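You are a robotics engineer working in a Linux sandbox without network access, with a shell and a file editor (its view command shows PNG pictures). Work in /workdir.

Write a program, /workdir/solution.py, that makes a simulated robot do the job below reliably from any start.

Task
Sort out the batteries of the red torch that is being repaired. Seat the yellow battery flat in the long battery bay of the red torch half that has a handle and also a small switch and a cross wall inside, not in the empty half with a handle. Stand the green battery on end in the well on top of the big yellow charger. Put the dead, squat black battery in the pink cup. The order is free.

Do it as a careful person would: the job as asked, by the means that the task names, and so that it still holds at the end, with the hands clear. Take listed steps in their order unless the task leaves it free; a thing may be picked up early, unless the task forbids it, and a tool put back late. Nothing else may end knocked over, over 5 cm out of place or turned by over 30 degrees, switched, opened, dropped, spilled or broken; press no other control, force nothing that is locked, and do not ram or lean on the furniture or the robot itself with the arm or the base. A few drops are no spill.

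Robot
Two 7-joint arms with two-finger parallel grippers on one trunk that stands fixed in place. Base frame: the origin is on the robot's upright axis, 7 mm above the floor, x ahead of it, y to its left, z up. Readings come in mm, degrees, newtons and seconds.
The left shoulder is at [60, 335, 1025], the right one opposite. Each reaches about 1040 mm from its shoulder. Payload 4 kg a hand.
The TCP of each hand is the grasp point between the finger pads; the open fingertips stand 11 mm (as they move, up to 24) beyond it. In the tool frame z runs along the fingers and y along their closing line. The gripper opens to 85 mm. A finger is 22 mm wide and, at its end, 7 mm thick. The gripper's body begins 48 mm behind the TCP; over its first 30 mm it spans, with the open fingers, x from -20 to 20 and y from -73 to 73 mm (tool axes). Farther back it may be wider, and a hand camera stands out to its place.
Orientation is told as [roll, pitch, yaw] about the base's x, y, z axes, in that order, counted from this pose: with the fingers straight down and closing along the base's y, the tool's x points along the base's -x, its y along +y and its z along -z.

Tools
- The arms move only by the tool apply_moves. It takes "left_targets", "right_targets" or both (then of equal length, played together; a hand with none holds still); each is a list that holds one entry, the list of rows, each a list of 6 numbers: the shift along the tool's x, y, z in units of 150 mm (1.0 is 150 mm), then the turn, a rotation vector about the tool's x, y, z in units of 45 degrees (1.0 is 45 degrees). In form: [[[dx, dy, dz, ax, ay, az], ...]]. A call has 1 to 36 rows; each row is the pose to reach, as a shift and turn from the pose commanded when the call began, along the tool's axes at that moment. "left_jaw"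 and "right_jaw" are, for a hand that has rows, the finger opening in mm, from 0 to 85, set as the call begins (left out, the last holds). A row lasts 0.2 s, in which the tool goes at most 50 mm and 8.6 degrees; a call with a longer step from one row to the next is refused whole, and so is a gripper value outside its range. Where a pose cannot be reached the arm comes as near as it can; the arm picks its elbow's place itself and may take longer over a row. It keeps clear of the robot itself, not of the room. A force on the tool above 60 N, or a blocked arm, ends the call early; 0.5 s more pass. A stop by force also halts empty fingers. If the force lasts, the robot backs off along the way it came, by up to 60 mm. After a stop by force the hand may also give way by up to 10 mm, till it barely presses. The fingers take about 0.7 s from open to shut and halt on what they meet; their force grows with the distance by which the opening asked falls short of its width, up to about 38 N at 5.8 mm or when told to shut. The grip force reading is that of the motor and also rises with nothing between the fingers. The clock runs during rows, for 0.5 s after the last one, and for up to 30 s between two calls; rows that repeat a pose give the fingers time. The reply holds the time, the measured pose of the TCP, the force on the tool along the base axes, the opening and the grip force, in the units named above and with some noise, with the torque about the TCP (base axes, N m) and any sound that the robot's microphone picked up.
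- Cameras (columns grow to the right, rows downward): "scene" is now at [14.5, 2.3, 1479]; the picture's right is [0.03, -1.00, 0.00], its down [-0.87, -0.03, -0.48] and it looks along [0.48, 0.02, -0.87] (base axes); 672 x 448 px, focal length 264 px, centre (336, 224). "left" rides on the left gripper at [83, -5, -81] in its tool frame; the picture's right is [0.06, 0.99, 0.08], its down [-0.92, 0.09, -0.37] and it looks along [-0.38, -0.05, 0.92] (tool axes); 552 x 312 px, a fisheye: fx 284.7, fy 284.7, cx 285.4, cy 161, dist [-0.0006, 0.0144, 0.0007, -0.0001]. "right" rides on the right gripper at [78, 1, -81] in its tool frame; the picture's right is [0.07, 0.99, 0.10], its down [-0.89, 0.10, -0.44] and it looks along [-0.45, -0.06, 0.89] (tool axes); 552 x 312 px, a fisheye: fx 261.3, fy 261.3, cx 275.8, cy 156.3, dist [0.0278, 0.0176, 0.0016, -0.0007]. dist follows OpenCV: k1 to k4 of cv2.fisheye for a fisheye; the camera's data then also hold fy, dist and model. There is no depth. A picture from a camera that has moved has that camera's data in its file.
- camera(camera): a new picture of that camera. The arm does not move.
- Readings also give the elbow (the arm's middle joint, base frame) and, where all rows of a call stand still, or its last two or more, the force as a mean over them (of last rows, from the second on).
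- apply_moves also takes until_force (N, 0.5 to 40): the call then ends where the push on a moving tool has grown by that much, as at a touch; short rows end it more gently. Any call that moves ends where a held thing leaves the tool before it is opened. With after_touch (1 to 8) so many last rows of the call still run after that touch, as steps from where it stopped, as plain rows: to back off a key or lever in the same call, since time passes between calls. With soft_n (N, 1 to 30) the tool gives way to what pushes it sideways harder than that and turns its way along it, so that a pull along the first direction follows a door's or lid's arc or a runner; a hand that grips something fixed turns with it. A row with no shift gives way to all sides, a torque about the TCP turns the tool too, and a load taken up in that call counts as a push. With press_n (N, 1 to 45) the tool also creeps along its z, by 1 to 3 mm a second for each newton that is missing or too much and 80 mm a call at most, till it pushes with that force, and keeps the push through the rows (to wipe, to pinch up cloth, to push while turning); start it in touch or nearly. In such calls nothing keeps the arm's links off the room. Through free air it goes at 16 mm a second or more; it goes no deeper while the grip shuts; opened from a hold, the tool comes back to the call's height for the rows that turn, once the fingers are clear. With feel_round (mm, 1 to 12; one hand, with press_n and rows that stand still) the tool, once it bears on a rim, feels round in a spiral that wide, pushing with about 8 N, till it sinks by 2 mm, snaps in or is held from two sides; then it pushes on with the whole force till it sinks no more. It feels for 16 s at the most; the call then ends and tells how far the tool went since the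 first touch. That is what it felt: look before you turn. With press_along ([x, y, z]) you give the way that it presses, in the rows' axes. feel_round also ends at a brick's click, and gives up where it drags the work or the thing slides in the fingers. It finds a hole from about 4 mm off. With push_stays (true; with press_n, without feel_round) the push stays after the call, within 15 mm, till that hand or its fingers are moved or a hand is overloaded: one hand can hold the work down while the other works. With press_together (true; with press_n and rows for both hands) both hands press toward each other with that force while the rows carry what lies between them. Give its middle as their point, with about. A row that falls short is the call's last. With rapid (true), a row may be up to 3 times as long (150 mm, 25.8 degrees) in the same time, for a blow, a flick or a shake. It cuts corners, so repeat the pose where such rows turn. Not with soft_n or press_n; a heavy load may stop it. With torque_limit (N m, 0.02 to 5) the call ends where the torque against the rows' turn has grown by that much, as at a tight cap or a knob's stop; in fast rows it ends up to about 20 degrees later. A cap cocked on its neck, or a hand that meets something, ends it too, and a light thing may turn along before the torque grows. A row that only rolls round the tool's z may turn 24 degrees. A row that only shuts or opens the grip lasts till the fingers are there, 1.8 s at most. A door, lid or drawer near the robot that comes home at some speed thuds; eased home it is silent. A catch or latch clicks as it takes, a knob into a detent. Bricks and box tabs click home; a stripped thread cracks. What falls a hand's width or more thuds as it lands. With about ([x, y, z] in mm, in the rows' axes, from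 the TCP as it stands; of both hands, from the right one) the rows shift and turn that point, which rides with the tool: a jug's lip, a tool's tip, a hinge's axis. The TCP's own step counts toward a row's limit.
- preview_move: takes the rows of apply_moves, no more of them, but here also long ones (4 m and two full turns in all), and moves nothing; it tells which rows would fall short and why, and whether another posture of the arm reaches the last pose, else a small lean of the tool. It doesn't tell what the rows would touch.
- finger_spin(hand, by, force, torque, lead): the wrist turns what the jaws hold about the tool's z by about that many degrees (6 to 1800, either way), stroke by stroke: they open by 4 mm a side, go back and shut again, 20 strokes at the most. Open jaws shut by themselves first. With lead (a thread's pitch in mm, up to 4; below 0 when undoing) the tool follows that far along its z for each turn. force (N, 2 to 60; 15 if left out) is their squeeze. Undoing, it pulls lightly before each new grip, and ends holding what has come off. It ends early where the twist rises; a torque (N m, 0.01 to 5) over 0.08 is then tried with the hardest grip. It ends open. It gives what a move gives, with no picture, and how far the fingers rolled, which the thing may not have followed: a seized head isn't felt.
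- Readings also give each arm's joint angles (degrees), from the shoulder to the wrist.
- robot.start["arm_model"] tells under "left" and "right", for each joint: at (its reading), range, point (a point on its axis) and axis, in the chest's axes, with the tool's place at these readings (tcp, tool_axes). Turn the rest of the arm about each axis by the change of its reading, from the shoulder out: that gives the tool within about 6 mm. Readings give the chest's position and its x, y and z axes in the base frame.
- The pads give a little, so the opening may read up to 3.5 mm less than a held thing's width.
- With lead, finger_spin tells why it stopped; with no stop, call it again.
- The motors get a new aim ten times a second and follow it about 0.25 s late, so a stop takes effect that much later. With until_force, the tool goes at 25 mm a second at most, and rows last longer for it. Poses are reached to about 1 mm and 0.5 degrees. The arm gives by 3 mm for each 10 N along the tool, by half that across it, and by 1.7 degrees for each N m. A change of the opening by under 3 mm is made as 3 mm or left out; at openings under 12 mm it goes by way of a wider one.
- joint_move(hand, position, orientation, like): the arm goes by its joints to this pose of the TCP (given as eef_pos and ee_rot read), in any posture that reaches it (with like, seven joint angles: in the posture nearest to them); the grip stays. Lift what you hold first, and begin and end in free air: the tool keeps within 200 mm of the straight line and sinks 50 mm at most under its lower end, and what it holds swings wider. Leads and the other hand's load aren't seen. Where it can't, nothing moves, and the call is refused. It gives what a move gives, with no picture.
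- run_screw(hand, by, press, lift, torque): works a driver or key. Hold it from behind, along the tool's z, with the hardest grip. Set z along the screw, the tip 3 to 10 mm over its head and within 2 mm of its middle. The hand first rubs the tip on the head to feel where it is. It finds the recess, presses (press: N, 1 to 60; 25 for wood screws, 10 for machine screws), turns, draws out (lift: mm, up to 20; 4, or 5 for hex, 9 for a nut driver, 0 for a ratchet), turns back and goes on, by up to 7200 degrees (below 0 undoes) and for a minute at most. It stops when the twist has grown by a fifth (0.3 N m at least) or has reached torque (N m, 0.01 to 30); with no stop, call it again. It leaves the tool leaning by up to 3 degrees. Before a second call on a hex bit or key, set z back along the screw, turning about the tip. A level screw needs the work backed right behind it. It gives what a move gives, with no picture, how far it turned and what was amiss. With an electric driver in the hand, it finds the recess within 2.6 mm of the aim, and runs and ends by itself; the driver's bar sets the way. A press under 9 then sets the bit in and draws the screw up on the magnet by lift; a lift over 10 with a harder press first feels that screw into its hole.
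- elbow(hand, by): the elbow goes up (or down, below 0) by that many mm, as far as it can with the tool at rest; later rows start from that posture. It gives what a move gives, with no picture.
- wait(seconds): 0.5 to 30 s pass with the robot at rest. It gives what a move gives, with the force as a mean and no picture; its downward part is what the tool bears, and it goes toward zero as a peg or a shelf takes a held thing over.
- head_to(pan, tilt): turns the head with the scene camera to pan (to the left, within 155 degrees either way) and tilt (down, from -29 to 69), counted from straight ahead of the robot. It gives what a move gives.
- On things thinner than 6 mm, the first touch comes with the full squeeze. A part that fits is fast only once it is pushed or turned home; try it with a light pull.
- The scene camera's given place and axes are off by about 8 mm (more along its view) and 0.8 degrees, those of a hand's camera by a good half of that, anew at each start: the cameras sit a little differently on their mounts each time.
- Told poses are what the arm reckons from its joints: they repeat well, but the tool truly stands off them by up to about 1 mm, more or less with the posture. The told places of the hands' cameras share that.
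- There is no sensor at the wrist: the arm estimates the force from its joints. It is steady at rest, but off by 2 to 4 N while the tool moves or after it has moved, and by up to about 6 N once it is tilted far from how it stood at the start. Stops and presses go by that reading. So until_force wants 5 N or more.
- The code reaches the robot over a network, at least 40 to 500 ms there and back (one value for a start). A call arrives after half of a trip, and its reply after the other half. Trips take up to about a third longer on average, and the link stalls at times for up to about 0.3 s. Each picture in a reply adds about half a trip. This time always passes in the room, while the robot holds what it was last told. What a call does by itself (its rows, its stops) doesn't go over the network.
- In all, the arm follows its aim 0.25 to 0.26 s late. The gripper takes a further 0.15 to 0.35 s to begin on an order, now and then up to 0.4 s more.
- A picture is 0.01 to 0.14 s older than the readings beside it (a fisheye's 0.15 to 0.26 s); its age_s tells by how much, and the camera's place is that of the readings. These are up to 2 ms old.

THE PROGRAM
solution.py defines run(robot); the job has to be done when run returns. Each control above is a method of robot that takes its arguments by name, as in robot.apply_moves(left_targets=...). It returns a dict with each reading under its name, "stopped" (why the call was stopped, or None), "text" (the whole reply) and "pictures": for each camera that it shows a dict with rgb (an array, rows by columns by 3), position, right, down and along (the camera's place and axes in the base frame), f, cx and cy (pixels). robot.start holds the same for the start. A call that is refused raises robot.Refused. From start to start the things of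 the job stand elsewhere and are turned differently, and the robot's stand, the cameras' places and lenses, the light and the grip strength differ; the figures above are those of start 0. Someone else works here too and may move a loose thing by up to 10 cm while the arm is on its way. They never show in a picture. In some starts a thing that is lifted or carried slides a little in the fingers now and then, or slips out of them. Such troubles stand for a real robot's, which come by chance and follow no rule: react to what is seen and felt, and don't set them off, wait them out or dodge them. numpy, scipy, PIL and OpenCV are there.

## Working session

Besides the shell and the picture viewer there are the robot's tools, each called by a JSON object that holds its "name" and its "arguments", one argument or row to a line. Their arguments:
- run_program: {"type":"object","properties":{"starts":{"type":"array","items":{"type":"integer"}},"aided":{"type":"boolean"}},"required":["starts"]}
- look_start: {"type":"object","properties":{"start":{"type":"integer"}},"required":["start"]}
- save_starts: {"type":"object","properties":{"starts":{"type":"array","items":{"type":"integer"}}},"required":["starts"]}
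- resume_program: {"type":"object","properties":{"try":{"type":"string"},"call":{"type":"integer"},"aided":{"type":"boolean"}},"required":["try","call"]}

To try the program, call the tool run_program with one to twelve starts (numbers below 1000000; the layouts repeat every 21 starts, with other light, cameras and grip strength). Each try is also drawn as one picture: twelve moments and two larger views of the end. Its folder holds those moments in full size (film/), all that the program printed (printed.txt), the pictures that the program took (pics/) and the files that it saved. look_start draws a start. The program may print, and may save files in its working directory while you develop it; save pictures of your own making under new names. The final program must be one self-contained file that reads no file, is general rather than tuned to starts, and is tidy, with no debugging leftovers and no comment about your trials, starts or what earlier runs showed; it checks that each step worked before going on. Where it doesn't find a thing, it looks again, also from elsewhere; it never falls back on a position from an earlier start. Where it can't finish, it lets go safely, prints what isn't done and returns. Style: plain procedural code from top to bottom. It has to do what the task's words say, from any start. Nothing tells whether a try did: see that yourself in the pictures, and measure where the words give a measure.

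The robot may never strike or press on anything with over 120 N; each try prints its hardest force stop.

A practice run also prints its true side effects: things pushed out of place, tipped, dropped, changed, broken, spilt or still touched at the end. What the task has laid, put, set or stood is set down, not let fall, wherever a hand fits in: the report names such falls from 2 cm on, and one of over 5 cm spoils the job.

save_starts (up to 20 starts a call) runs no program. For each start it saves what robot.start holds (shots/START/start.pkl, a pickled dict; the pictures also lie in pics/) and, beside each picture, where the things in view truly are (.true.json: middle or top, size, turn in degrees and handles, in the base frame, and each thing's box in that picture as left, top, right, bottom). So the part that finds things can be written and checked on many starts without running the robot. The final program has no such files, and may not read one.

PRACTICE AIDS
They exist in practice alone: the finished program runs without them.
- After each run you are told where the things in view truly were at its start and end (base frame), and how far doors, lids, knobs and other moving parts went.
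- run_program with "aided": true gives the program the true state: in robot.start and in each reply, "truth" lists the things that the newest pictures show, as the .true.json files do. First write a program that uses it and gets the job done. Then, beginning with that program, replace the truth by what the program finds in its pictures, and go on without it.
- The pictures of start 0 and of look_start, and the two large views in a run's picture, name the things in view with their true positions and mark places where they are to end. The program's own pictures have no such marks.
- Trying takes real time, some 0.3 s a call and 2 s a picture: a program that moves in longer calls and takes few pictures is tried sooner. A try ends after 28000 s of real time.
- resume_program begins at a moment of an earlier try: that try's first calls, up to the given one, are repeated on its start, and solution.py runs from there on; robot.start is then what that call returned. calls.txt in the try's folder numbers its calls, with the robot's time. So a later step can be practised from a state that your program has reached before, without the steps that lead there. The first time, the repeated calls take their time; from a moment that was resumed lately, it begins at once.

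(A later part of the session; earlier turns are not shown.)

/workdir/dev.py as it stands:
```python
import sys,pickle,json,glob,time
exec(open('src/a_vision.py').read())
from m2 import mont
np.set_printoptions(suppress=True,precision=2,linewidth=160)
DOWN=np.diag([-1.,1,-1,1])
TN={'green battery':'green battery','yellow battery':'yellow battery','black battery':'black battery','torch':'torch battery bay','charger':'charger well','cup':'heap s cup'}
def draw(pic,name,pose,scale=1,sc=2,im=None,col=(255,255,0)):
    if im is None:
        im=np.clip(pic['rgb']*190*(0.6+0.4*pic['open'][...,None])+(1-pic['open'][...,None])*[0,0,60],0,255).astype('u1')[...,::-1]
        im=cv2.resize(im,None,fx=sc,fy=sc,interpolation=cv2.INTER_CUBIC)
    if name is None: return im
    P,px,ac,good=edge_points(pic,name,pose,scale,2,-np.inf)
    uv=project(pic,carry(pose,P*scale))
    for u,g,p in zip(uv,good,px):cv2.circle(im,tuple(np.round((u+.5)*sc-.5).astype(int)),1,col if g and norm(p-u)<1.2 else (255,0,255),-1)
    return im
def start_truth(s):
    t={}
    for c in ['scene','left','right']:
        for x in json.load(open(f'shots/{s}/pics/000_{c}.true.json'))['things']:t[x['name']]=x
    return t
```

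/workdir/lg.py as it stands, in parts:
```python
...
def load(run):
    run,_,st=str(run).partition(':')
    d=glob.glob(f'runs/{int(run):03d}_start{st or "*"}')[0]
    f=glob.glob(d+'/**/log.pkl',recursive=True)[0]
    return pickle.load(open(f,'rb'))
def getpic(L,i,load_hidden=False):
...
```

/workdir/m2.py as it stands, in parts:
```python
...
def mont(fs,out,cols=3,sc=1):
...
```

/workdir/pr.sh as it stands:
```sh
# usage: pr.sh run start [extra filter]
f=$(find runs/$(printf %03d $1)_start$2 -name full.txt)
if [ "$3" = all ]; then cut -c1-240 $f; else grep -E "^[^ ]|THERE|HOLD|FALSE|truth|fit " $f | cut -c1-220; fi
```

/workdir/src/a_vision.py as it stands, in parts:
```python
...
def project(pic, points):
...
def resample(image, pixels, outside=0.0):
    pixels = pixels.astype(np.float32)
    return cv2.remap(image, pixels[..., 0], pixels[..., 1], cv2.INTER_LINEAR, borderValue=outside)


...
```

{"name": "run_program", "arguments": {
  "starts": [1,2,3],
  "aided": true
}}

```text
start 1: the program ran to its end; ended at 1189 s after 573 calls; force stops 0; side effects: none; picture: runs/009_start1/film.png
truly, at the start (base frame, mm): yellow battery middle [626.0, -111.0, 781.0], turned -5.0 degrees; torch battery bay top [559.0, 246.0, 771.0], turned -83.0 degrees; green battery middle [539.0, 411.0, 781.0], turned 2.0 degrees; charger well top [536.0, 717.0, 798.0], turned 42.0 degrees; tool stand middle [1171.0, 545.0, 792.0], turned 73.0 degrees; black battery middle [578.0, -176.0, 783.0], turned -94.0 degrees; heap s cup top [671.0, -360.0, 770.0], turned -82.0 degrees; torch case middle [583.0, 228.0, 779.0], turned -83.0 degrees; pink wire middle [530.0, 503.0, 767.0]; charger switch middle [541.0, 626.0, 846.0], slid to 0.0 (shut 0.0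, open 12.0); black cable middle [442.0, 534.0, 746.0]; motor cable middle [551.0, 10.0, 768.0]; motor lead middle [549.0, 23.0, 768.0]; red wire middle [574.0, -63.0, 768.0]; motor lead middle [563.0, 7.0, 770.0]; motor shaft middle [638.0, -41.0, 803.0], turned to 0.0 degrees (shut 0.0, open 360.0)
truly, at the end (base frame, mm): yellow battery middle [559.0, 248.0, 786.0], turned -83.0 degrees; torch battery bay top [559.0, 247.0, 771.0], turned -83.0 degrees; green battery middle [537.0, 719.0, 845.0], turned -163.0 degrees; charger well top [536.0, 717.0, 798.0], turned 42.0 degrees; tool stand middle [1171.0, 545.0, 792.0], turned 73.0 degrees; black battery middle [559.0, -49.0, 786.0], turned 21.0 degrees; charger switch middle [541.0, 626.0, 846.0], slid to -0.0 (shut 0.0, open 12.0); pink wire middle [530.0, 503.0, 767.0]; black cable middle [442.0, 534.0, 746.0]
truly, parts that move: charger switch slides from 0 (shut) to 12 (open) mm: 0 at the start, 0 to 0 on the way, -0 at the end; motor shaft turns from 0 (shut) to 360 (open) degrees: 0 at the start, 0 to 43.8 on the way, 41 at the end; carton flap turns from 0 (shut) to 150 (open) degrees: -0 at the start, -0 to -0 on the way, -0 at the end; meter power key slides from 0 (shut) to 2 (open) mm: -0 at the start, -0 to -0 on the way, -0 at the end; plus contact spring slides from 0 (shut) to 3 (open) mm: -0 at the start, -0 to 1 on the way, 1 at the end; tool drawer slides from 0 (shut) to 260 (open) mm: 0 at the start, 0 to 0 on the way, 0 at the end; iron mains switch turns from -12 (shut) to 12 (open) degrees: -12 at the start, -12 to -12 on the way, -12 at the end; minus contact spring slides from 0 (shut) to 3 (open) mm: -0 at the start, -0 to 1 on the way, 1 at the end
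Done: the green battery is in the charger.
Not done: the black battery is not in the cup.
Done: the yellow battery is in the torch.

start 2: the program ran to its end; ended at 753 s after 411 calls; force stops 0; side effects: torch head was pushed out of place; picture: runs/009_start2/film.png
truly, at the start (base frame, mm): yellow battery middle [557.0, -319.0, 781.0], turned -19.0 degrees; torch battery bay top [578.0, 43.0, 771.0], turned -97.0 degrees; green battery middle [551.0, 193.0, 781.0], turned -93.0 degrees; charger well top [649.0, 426.0, 797.0], turned 100.0 degrees; tool stand middle [1243.0, 219.0, 792.0], turned 32.0 degrees; black battery middle [495.0, -371.0, 783.0], turned -108.0 degrees; heap s cup top [501.0, -594.0, 770.0], turned -82.0 degrees; fan motor middle [609.0, -188.0, 817.0], turned -110.0 degrees; motor shaft middle [585.0, -253.0, 803.0], turned to 0.0 degrees (shut 0.0, open 360.0); motor cable middle [514.0, -184.0, 768.0]; motor lead middle [525.0, -190.0, 770.0]; red wire middle [518.0, -260.0, 767.0]; motor lead middle [505.0, -110.0, 765.0]; charging board middle [566.0, -255.0, 769.0], turned -35.0 degrees; torch case middle [597.0, 20.0, 779.0], turned -97.0 degrees
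truly, at the end (base frame, mm): 
truly, parts that move: motor shaft turns from 0 (shut) to 360 (open) degrees: 0 at the start, 0 to 0 on the way, 0 at the end; charger switch slides from 0 (shut) to 12 (open) mm: 0 at the start, 0 to 0 on the way, 0 at the end; meter power key slides from 0 (shut) to 2 (open) mm: -0 at the start, -0 to -0 on the way, -0 at the end; carton flap turns from 0 (shut) to 150 (open) degrees: -0 at the start, -0 to -0 on the way, -0 at the end; plus contact spring slides from 0 (shut) to 3 (open) mm: -0 at the start, -0 to -0 on the way, -0 at the end; minus contact spring slides from 0 (shut) to 3 (open) mm: -0 at the start, -0 to -0 on the way, -0 at the end; tool drawer slides from 0 (shut) to 260 (open) mm: -0 at the start, -0 to -0 on the way, -0 at the end; torch switch slides from 0 (shut) to 8 (open) mm: 0 at the start, 0 to 0 on the way, 0 at the end
Done: the green battery is in the charger.
Not done: the black battery is not in the cup.
Done: the yellow battery is in the torch.

start 3: the program ran to its end; ended at 875 s after 417 calls; force stops 0; side effects: none; picture: runs/009_start3/film.png
truly, at the start (base frame, mm): yellow battery middle [590.0, -115.0, 781.0], turned -7.0 degrees; torch battery bay top [536.0, 244.0, 770.0], turned -85.0 degrees; green battery middle [484.0, 395.0, 781.0], turned 23.0 degrees; charger well top [551.0, 644.0, 797.0], turned -91.0 degrees; tool stand middle [1155.0, 337.0, 792.0], turned -17.0 degrees; black battery middle [540.0, -178.0, 783.0], turned -96.0 degrees; heap s cup top [593.0, -374.0, 770.0], turned -86.0 degrees; torch case middle [559.0, 225.0, 779.0], turned -85.0 degrees; motor shaft middle [604.0, -45.0, 802.0], turned to 0.0 degrees (shut 0.0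, open 360.0); black wire middle [530.0, -62.0, 767.0]; fan motor middle [614.0, 24.0, 817.0], turned -98.0 degrees; red wire middle [540.0, -65.0, 767.0]; torch switch middle [512.0, 149.0, 782.0], slid to 0.0 (shut 0.0, open 8.0); motor cable middle [515.0, 13.0, 767.0]; motor lead middle [527.0, 13.0, 768.0]; charging board middle [586.0, -50.0, 768.0], turned -23.0 degrees
truly, at the end (base frame, mm): yellow battery middle [538.0, 246.0, 786.0], turned -85.0 degrees; torch battery bay top [538.0, 245.0, 770.0], turned -85.0 degrees; green battery middle [551.0, 644.0, 844.0], turned -88.0 degrees; charger well top [551.0, 644.0, 797.0], turned -91.0 degrees; tool stand middle [1155.0, 337.0, 792.0], turned -17.0 degrees; black battery middle [526.0, 5.0, 786.0], turned 91.0 degrees; heap s cup top [593.0, -374.0, 770.0], turned -86.0 degrees; charger switch middle [480.0, 701.0, 845.0], slid to 0.0 (shut 0.0, open 12.0); battery charger middle [525.0, 649.0, 803.0], turned -89.0 degrees; pink wire middle [516.0, 502.0, 767.0]; black cable middle [429.0, 536.0, 746.0]
truly, parts that move: motor shaft turns from 0 (shut) to 360 (open) degrees: 0 at the start, 0 to 0 on the way, 0 at the end; torch switch slides from 0 (shut) to 8 (open) mm: 0 at the start, 0 to 0 on the way, 0 at the end; charger switch slides from 0 (shut) to 12 (open) mm: 0 at the start, 0 to 0 on the way, 0 at the end; carton flap turns from 0 (shut) to 150 (open) degrees: -0 at the start, -0 to -0 on the way, -0 at the end; meter power key slides from 0 (shut) to 2 (open) mm: -0 at the start, -0 to -0 on the way, -0 at the end; plus contact spring slides from 0 (shut) to 3 (open) mm: -0 at the start, -0 to -0 on the way, -0 at the end; minus contact spring slides from 0 (shut) to 3 (open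) mm: -0 at the start, -0 to -0 on the way, -0 at the end; tool drawer slides from 0 (shut) to 260 (open) mm: -0 at the start, -0 to -0 on the way, -0 at the end
The black battery slipped out of the fingers.
The yellow battery slipped out of the fingers.
Done: the green battery is in the charger.
Not done: the black battery is not in the cup.
Done: the yellow battery is in the torch.
```

```bash
cd /workdir && for s in 1 2 3; do echo == $s; bash pr.sh 9 $s | grep -v "SEE cup\|INPLACE black battery False (0, 1" | awk '/SEE black/{f=1} f' | head -22 | cut -c1-200; done
```

```text
== 1
SEE black battery [28, 29] [ 576.  -192.   784.1] (0.781, <[ 574.4 -172.7  784.1] yaw-3.8 upz+ lean0.0>, 1)
PLAN None
PLAN {cost:24.6, hand:right, grip:<[ 8.2  0.  14.1] yaw0.0 upz- lean25.0>, width:47, goal:<[ 564.4 -142.7  790.1] yaw120.0 upx+ lean0.0>, name:black battery, target:None, height:30}
     truth 30 black b [ 578 -176  783] -94 0
   THERE black battery p30 True [0.74, 0.7, 0.6, 0.53, 0.74] d[ 0.1 -2.7  0.7] r-0.2 <[ 574.5 -175.4  784.8] yaw-4.0 upz+ lean0.0>
     truth 31 black b [ 578 -176  783] -94 0
   HOLD black battery p31 None [0.0, 0.0, 0.0, 0.44, 0.0, 1.0] d[-3.6  0.  -3.8] r[  0. -45.  -0.] <[ 572.5 -175.1  789.8] yaw-4.2 upz+ lean45.0>
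  mv c116 t264.8 travel<bring_over r [ 557.7 -131.   815.7] e[ 2.8 -9.1 26. ] 7.1 j[  79  101   62   65   21   80 -125] F[6.2, -19.3, 55.0] w46.7 FALSE  
  mv c117 t270.6 travel<bring_over r [ 575.1 -175.4  823.2] e[ -0.9   8.2 -11.5] 6.8 j[ 29  38   4 106  39  22 -65] F[-0.8, -1.9, 11.3] w46.7 FALSE  
  mv c118 t272.0 lower<put_back r [ 574.2 -167.2  795.1] e[-0.5 -0.8 15.7] 0.5 j[ 29  39   3 105  39  23 -64] F[0.6, -1.0, -1.4] w47.1 FALSE stopped in row 3 (right hand): TOUCH 
SEE black battery [34, 35] [ 573.  -169.8  797.7] (0.59, <[ 582.4 -169.8  795.5] yaw-7.1 upz+ lean37.7>, 1)
SEE black battery [36, 37] [ 582.4 -169.8  795.5] (0.692, <[ 582.5 -169.7  795.5] yaw-7.3 upz+ lean37.1>, 1)
PLAN None
PLAN {cost:14.8, hand:right, grip:<[11.7  0.  11.4] yaw-180.0 upx- lean40.0>, width:47, goal:<[ 552.5 -109.7  790.1] yaw180.0 upx+ lean0.0>, name:black battery, target:None, height:30}
     truth 38 black b [ 585 -174  795] -97 39; heap s  [ 671 -360  770] -82 
   THERE black battery p38 True [0.83, 0.74, 0.83, 0.34, 0.77] d[ 0.2 -1.3 -0.3] r-0.4 <[ 582.7 -171.   795.3] yaw-7.6 upz+ lean37.1>
     truth 39 black b [ 585 -172  795] -97 39
   HOLD black battery p39 None [0.92] d[ 3.7  0.  -7.3] r[-0.   0.9  0.1] <[ 587.7 -171.6  801.7] yaw-7.6 upz+ lean37.9>
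     truth 40 black b [ 559 -112  813] -91 91; heap s  [ 671 -360  770] -82 
   HOLD black battery p40 None [0.96] d[-0.  -0.   0.1] r[-0.1 -0.1  0.1] <[ 552.3 -109.4  815.4] yaw179.8 upx+ lean0.3>
  mv c150 t327.6 lower<put_on_bench r [ 543.  -109.7  791. ] e[ 1.  -0.6  7.2] 0.7 j[ 69  50  47 124  25 -18 -71] F[2.1, 0.4, -0.9] w47.1 FALSE stopped in row 10 (right hand): TOUCH 
SEE black battery [43, 44] [ 553.1 -109.9  793.9] (0.763, <[ 552.2 -108.6  790.1] yaw-179.6 upx+ lean0.0>, 1.02)
== 2
SEE black battery [28, 29] [ 504.  -374.   783.2] (0.833, <[ 494.  -370.2  783.2] yaw-17.7 upz+ lean0.0>, 0.988)
PLAN None
PLAN {cost:20.1, hand:right, grip:<[ 9.7 -0.  13.2] yaw180.0 upz- lean35.0>, width:47, goal:<[ 494.  -360.2  789.2] yaw120.0 upx+ lean0.0>, name:black battery, target:None, height:30}
     truth 30 black b [ 495 -371  783] -108 0; heap s  [ 501 -594  770] -82 
   THERE black battery p30 True [0.87, 0.72, 0.87, 0.87, 0.87] d[-0.2  0.1 -0.2] r-0.1 <[ 493.8 -370.1  783.1] yaw-17.8 upz+ lean0.0>
     truth 31 black b [ 496 -371  783] -108 0; heap s  [ 501 -594  770] -82 
   HOLD black battery p31 None [0.88] d[-1.2  0.5  0.3] r[-0.  -3.1  0. ] <[ 495.  -369.9  782.6] yaw-17.7 upz+ lean3.0>
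     truth 32 black b [ 493 -361  814] -150 87; heap s  [ 501 -594  770] -82 
   HOLD black battery p32 None [0.94] d[-0.6 -0.2  1. ] r[-0.1  1.3  0.1] <[ 494.3 -361.8  813.6] yaw119.8 upx+ lean1.3>
  mv c119 t233.6 lower<put_on_bench r [ 486.2 -347.3  795.7] e[0.1 0.3 8.1] 0.3 j[ 17  51 -21 122  86  70   8] F[-1.7, 0.6, -1.1] w46.8 FALSE stopped in row 9 (right hand): TOUCH 
SEE black battery [35, 36] [ 494.2 -360.4  795.1] (0.922, <[ 490.6 -358.   789.2] yaw-63.3 upx+ lean0.0>, 1.01)
PLAN None
PLAN {cost:14.5, hand:right, grip:<[ 9.7 -0.  13.2] yaw180.0 upz- lean35.0>, width:47, goal:<[ 490.6 -358.   783.2] yaw120.0 upz+ lean0.0>, name:black battery, target:None, height:30}
     truth 37 black b [ 491 -358  791] -153 90; heap s  [ 501 -594  770] -82 
   THERE black battery p37 True [0.7, 0.58, 0.67, 0.78, 0.6] d[-1.2  2.1 -0.2] r-0.2 <[ 489.4 -355.9  789. ] yaw-63.5 upx+ lean0.0>
     truth 38 black b [ 491 -358  791] -153 90; heap s  [ 501 -594  770] -82 
   HOLD black battery p38 None [0.29, 0.29, 0.61, 0.0, 0.42, 0.0, 0.26, 0.29, 0.0, 0.56, 0.0, 0.2, 0.23, 0.0] d[ 2.3 -0.4  2.4] r[ 0.  11.2 -0. ] <[ 490.6 -355.6  788.7] yaw-63.2 upx+ lean11.9>
     truth 39 black b [ 489 -357  808] -150 167; heap s  [ 501 -594  770] -82 
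   HOLD black battery p39 None [1.0] d[-2.6  0.7  1.6] r[-0.  -2.7  0. ] <[ 488.8 -356.8  803.6] yaw119.9 upz+ lean3.4>
SEE black battery [42, 43] [ 490.8 -358.7  782.1] (0.946, <[ 491.3 -358.3  783.2] yaw120.1 upz+ lean0.0>, 1.01)
PLAN None
PLAN {cost:14.8, hand:right, grip:<[11.7  0.  11.4] yaw-180.0 upx- lean40.0>, width:47, goal:<[ 491.3 -358.3  789.2] yaw120.0 upx+ lean0.0>, name:black battery, target:None, height:30}
== 3
SEE black battery [28, 29] [ 518.  -166.   788.9] (0.837, <[ 539.7 -178.6  782.9] yaw-6.7 upz+ lean0.0>, 0.986)
PLAN None
PLAN {cost:25.3, hand:right, grip:<[ 7.4  0.  14.4] yaw0.0 upz- lean20.0>, width:47, goal:<[ 529.7 -168.6  788.9] yaw150.0 upx+ lean0.0>, name:black battery, target:None, height:30}
     truth 30 black b [ 540 -178  783] -96 0; heap s  [ 593 -374  770] -86 
   THERE black battery p30 True [0.68, 0.64, 0.65, 0.68, 0.69] d[-0.3  0.1  0.1] r0.2 <[ 539.4 -178.5  782.9] yaw-6.4 upz+ lean0.0>
     truth 31 black b [ 540 -178  783] -96 0; heap s  [ 593 -374  770] -86 
   HOLD black battery p31 None [0.0, 0.0, 0.0, 0.0, 0.0, 0.0, 0.0, 0.07, 0.0, 0.0, 0.0, 0.0, 0.0, 0.0] d[0. 0. 0.] r[ 0. -0.  0.] <[ 539.3 -178.3  782.6] yaw-6.5 upz+ lean0.2>
     truth 32 black b [ 529 -169  816] -120 90; heap s  [ 593 -374  770] -86 
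   HOLD black battery p32 None [0.93] d[ 1.6 -0.  -1.5] r[ 0.  -1.5 -0. ] <[ 528.7 -168.5  815.8] yaw150.1 upx+ lean1.6>
  mv c116 t254.7 lower<put_on_bench r [ 517.9 -161.8  790.9] e[-0.2 -0.3  5.2] 0.3 j[  99   89   63  118   15    9 -120] F[0.6, 0.1, -1.8] w47.2 FALSE stopped in row 10 (right hand): TOUCH 
INPLACE black battery False (0.000117, 1, 0.502)
SEE black battery [35, 36] [ 529.5 -169.1  791. ] (0.914, <[ 530.9 -170.3  788.9] yaw-29.7 upx+ lean0.0>, 1.01)
PLAN None
PLAN {cost:19.8, hand:right, grip:<[11.1  0.  12.1] yaw0.0 upz- lean45.0>, width:47, goal:<[ 520.9 -110.3  782.9] yaw180.0 upz+ lean0.0>, name:black battery, target:None, height:30}
     truth 37 black b [ 529 -170  791] -120 90; heap s  [ 593 -374  770] -86 
   THERE black battery p37 True [0.76, 0.7, 0.74, 0.76, 0.68] d[-1.2  0.4 -0.2] r-0.1 <[ 529.6 -169.9  788.6] yaw-29.8 upx+ lean0.0>
     truth 38 black b [ 529 -170  791] -120 90; heap s  [ 593 -374  770] -86 
   HOLD black battery p38 None [0.68, 0.88] d[-3.9  0.1  0.2] r[ -0.  -12.1   0. ] <[ 532.3 -171.8  786.2] yaw-29.7 upx+ lean12.0>
     truth 39 black b [ 518 -110  804] -90 169; heap s  [ 593 -374  770] -86 
   HOLD black battery p39 None [0.89] d[-0.5 -0.2  1.6] r[ 0.  -1.9 -0. ] <[ 522.2 -110.1  806.6] yaw179.8 upz+ lean1.9>
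  mv c143 t311.5 lower<put_on_bench r [ 508.3 -110.2  793.5] e[-0.2  0.3 11.9] 0.5 j[ 13  42 -33 121 102  39  51] F[-0.2, 0.1, 1.5] w46.8 FALSE stopped in row 9 (right hand): TOUCH 
INPLACE black battery False (0.000242, 1, 0.495)
```

```bash
cd /workdir && bash pr.sh 9 3 all | grep -B7 -A6 "slipped" | cut -c1-220; cat > hm.py <<'E'
exec(open('lg.py').read())
ims=[]
for r in sys.argv[1:]:
    L=load(r);J=L['job'];H=J['heights'];o=J['heights origin']
    y,x=np.meshgrid(np.arange(850,-750,-1.),np.arange(820,400,-1.))
    g=np.stack([x,y,0*x+J['bench']],-1)
    h=cv2.remap(H,((x-o[0])/8).astype('f4'),((y-o[1])/8).astype('f4'),cv2.INTER_NEAREST)
    pic=getpic(L,0);rgb=np.clip(resample(pic['rgb'],project(pic,g))*200,0,255).astype('u1')[...,::-1]
    c=cv2.applyColorMap((h*255/110).astype('u1'),cv2.COLORMAP_JET)
    ims.append(np.where(h[...,None]>0,(rgb*.4+c*.6).astype('u1'),rgb))
mont(ims,'v/a.png',1,0.9)
E
python3 hm.py 9:1 9:2
```

```text
     truth 49 black b [ 512 -107  784] -87 178; heap s  [ 593 -374  770] -86 
   THERE black battery p49 True [0.6, 0.59, 0.6, 0.59, 0.59] d[-0.4 -0.2  0.6] r-0.2 <[ 514.1 -107.5  783.4] yaw2.6 upz+ lean0.0>
  mv c185 t391.7 lower<take_up r [ 522.3 -107.1  797.5] e[ 0.1 -0.2 -0.4] 0.2 j[ 13  61 -18  59   6  83 -25] F[-0.3, -1.2, 1.9] w61.2   
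  mv c186 t394.1 set_jaw<take_up r [ 522.4 -107.2  797.3] e[-0.4  0.2 -0.1] 0.4 j[ 13  61 -18  60   6  83 -24] F[0.6, -0.7, 1.0] w47.2   
     truth 50 black b [ 512 -107  784] -87 178; heap s  [ 593 -374  770] -86 
   HOLD black battery p50 None [0.0, 0.31, 0.0, 0.0, 0.42, 0.0, 1.0] d[ 3.5  0.  -0. ] r[-0.  44.9  0. ] <[ 517.  -107.2  781.7] yaw-177.0 upx+ lean45.0>
  mv c189 t400.6 travel<bring_over r [510.7 -40.8 828.4] e[-0.2  0.1  0.3] 0.1 j[  51   46   14   82   11   56 -107] F[0.6, -0.3, 0.8] w32.4 FALSE stopped in row 19 (right hand): the held thing left the tool 
The black battery slipped out of the fingers.
SEE cup [51, 52] [ 594.9 -374.4  765.9] (0.943, <[ 594.8 -374.3  765.9] yaw-1.7 upz+ lean0.0>, 1)
INPLACE black battery False (0, 1, 0.491)
SEE black battery [53, 54] [514.2 -47.3 814.3] (0.882, <[523.2 -67.7 782.9] yaw115.3 upz+ lean0.0>, 1.02)
PLAN None
PLAN {cost:4.19, hand:right, grip:<[11.7 -0.  11.4] yaw180.0 upx+ lean40.0>, width:47, goal:<[523.2 -37.7 788.9] yaw180.0 upx+ lean0.0>, name:black battery, target:None, height:30}
  mv c204 t431.0 travel<take_up r [518.2 -57.1 847.2] e[-0.3 -0.1 -0.2] 0.1 j[  66   60   26   71   23   74 -123] F[0.7, -0.4, -0.2] w61.2   
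--
     truth 90 yellow  [ 594 -112  781] -10 0; torch b [536 244 770] -85 
   THERE yellow battery p90 True [1.0, 1.0, 1.0, 1.0, 1.0] d[-1.1 -0.2 -0.7] r0.2 <[ 595.1 -112.4  780.2] yaw-9.8 upz+ lean0.0>
  mv c358 t759.8 lower<take_up r [ 600.7 -113.4  805.9] e[0.3 0.4 0.2] 0.4 j[  7  63 -29  53  18  80 -39] F[-0.2, 0.1, 1.2] w58.4   
  mv c359 t762.0 set_jaw<take_up r [ 600.8 -113.2  806. ] e[0.1 0.2 0.3] 0.2 j[  7  63 -29  53  18  80 -39] F[0.5, 0.1, 0.8] w43.9   
     truth 91 yellow  [ 594 -112  781] -10 0; torch b [536 244 770] -85 
   HOLD yellow battery p91 None [1.0] d[-1.3  0.2  1. ] r[-0. -1.  0.] <[ 593.8 -111.9  779.9] yaw-9.9 upz+ lean0.7>
  mv c362 t766.0 travel<bring_over r [536.4 237.1 852.3] e[  65.2 -350.4   91.3] 74.8 j[  8  56 -31  41  16  98 -39] F[-0.1, -0.1, 1.2] w26.0 FALSE stopped in row 7 (right hand): the held thing left the tool 
The yellow battery slipped out of the fingers.
SEE torch [92, 93] [535.6 243.9 765.9] (0.871, <[536.  243.9 765.9] yaw-84.9 upz+ lean0.0>, 1)
INPLACE yellow battery False 
SEE yellow battery [94, 95] [ 594.3 -112.2  917. ] (0.978, <[ 597.7 -111.5  780.9] yaw-16.4 upz+ lean0.0>, 0.999)
   noreach left hand would fall short: row 16, 17, 18, 19, 20, 21 (row 16: the arm would meet the other arm; short by 43.0 mm and 0.0 degrees; another posture of the arm reaches the
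   noreach left hand would fall short: row 16, 17, 18, 19, 20, 21 (row 16: the arm would meet the other arm; short by 37.0 mm and 0.0 degrees; another posture of the arm reaches the
   noreach left hand would fall short: row 16, 17, 18, 19, 20, 21 (row 16: the arm would meet the other arm; short by 44.0 mm and 0.0 degrees; another posture of the arm reaches the
```

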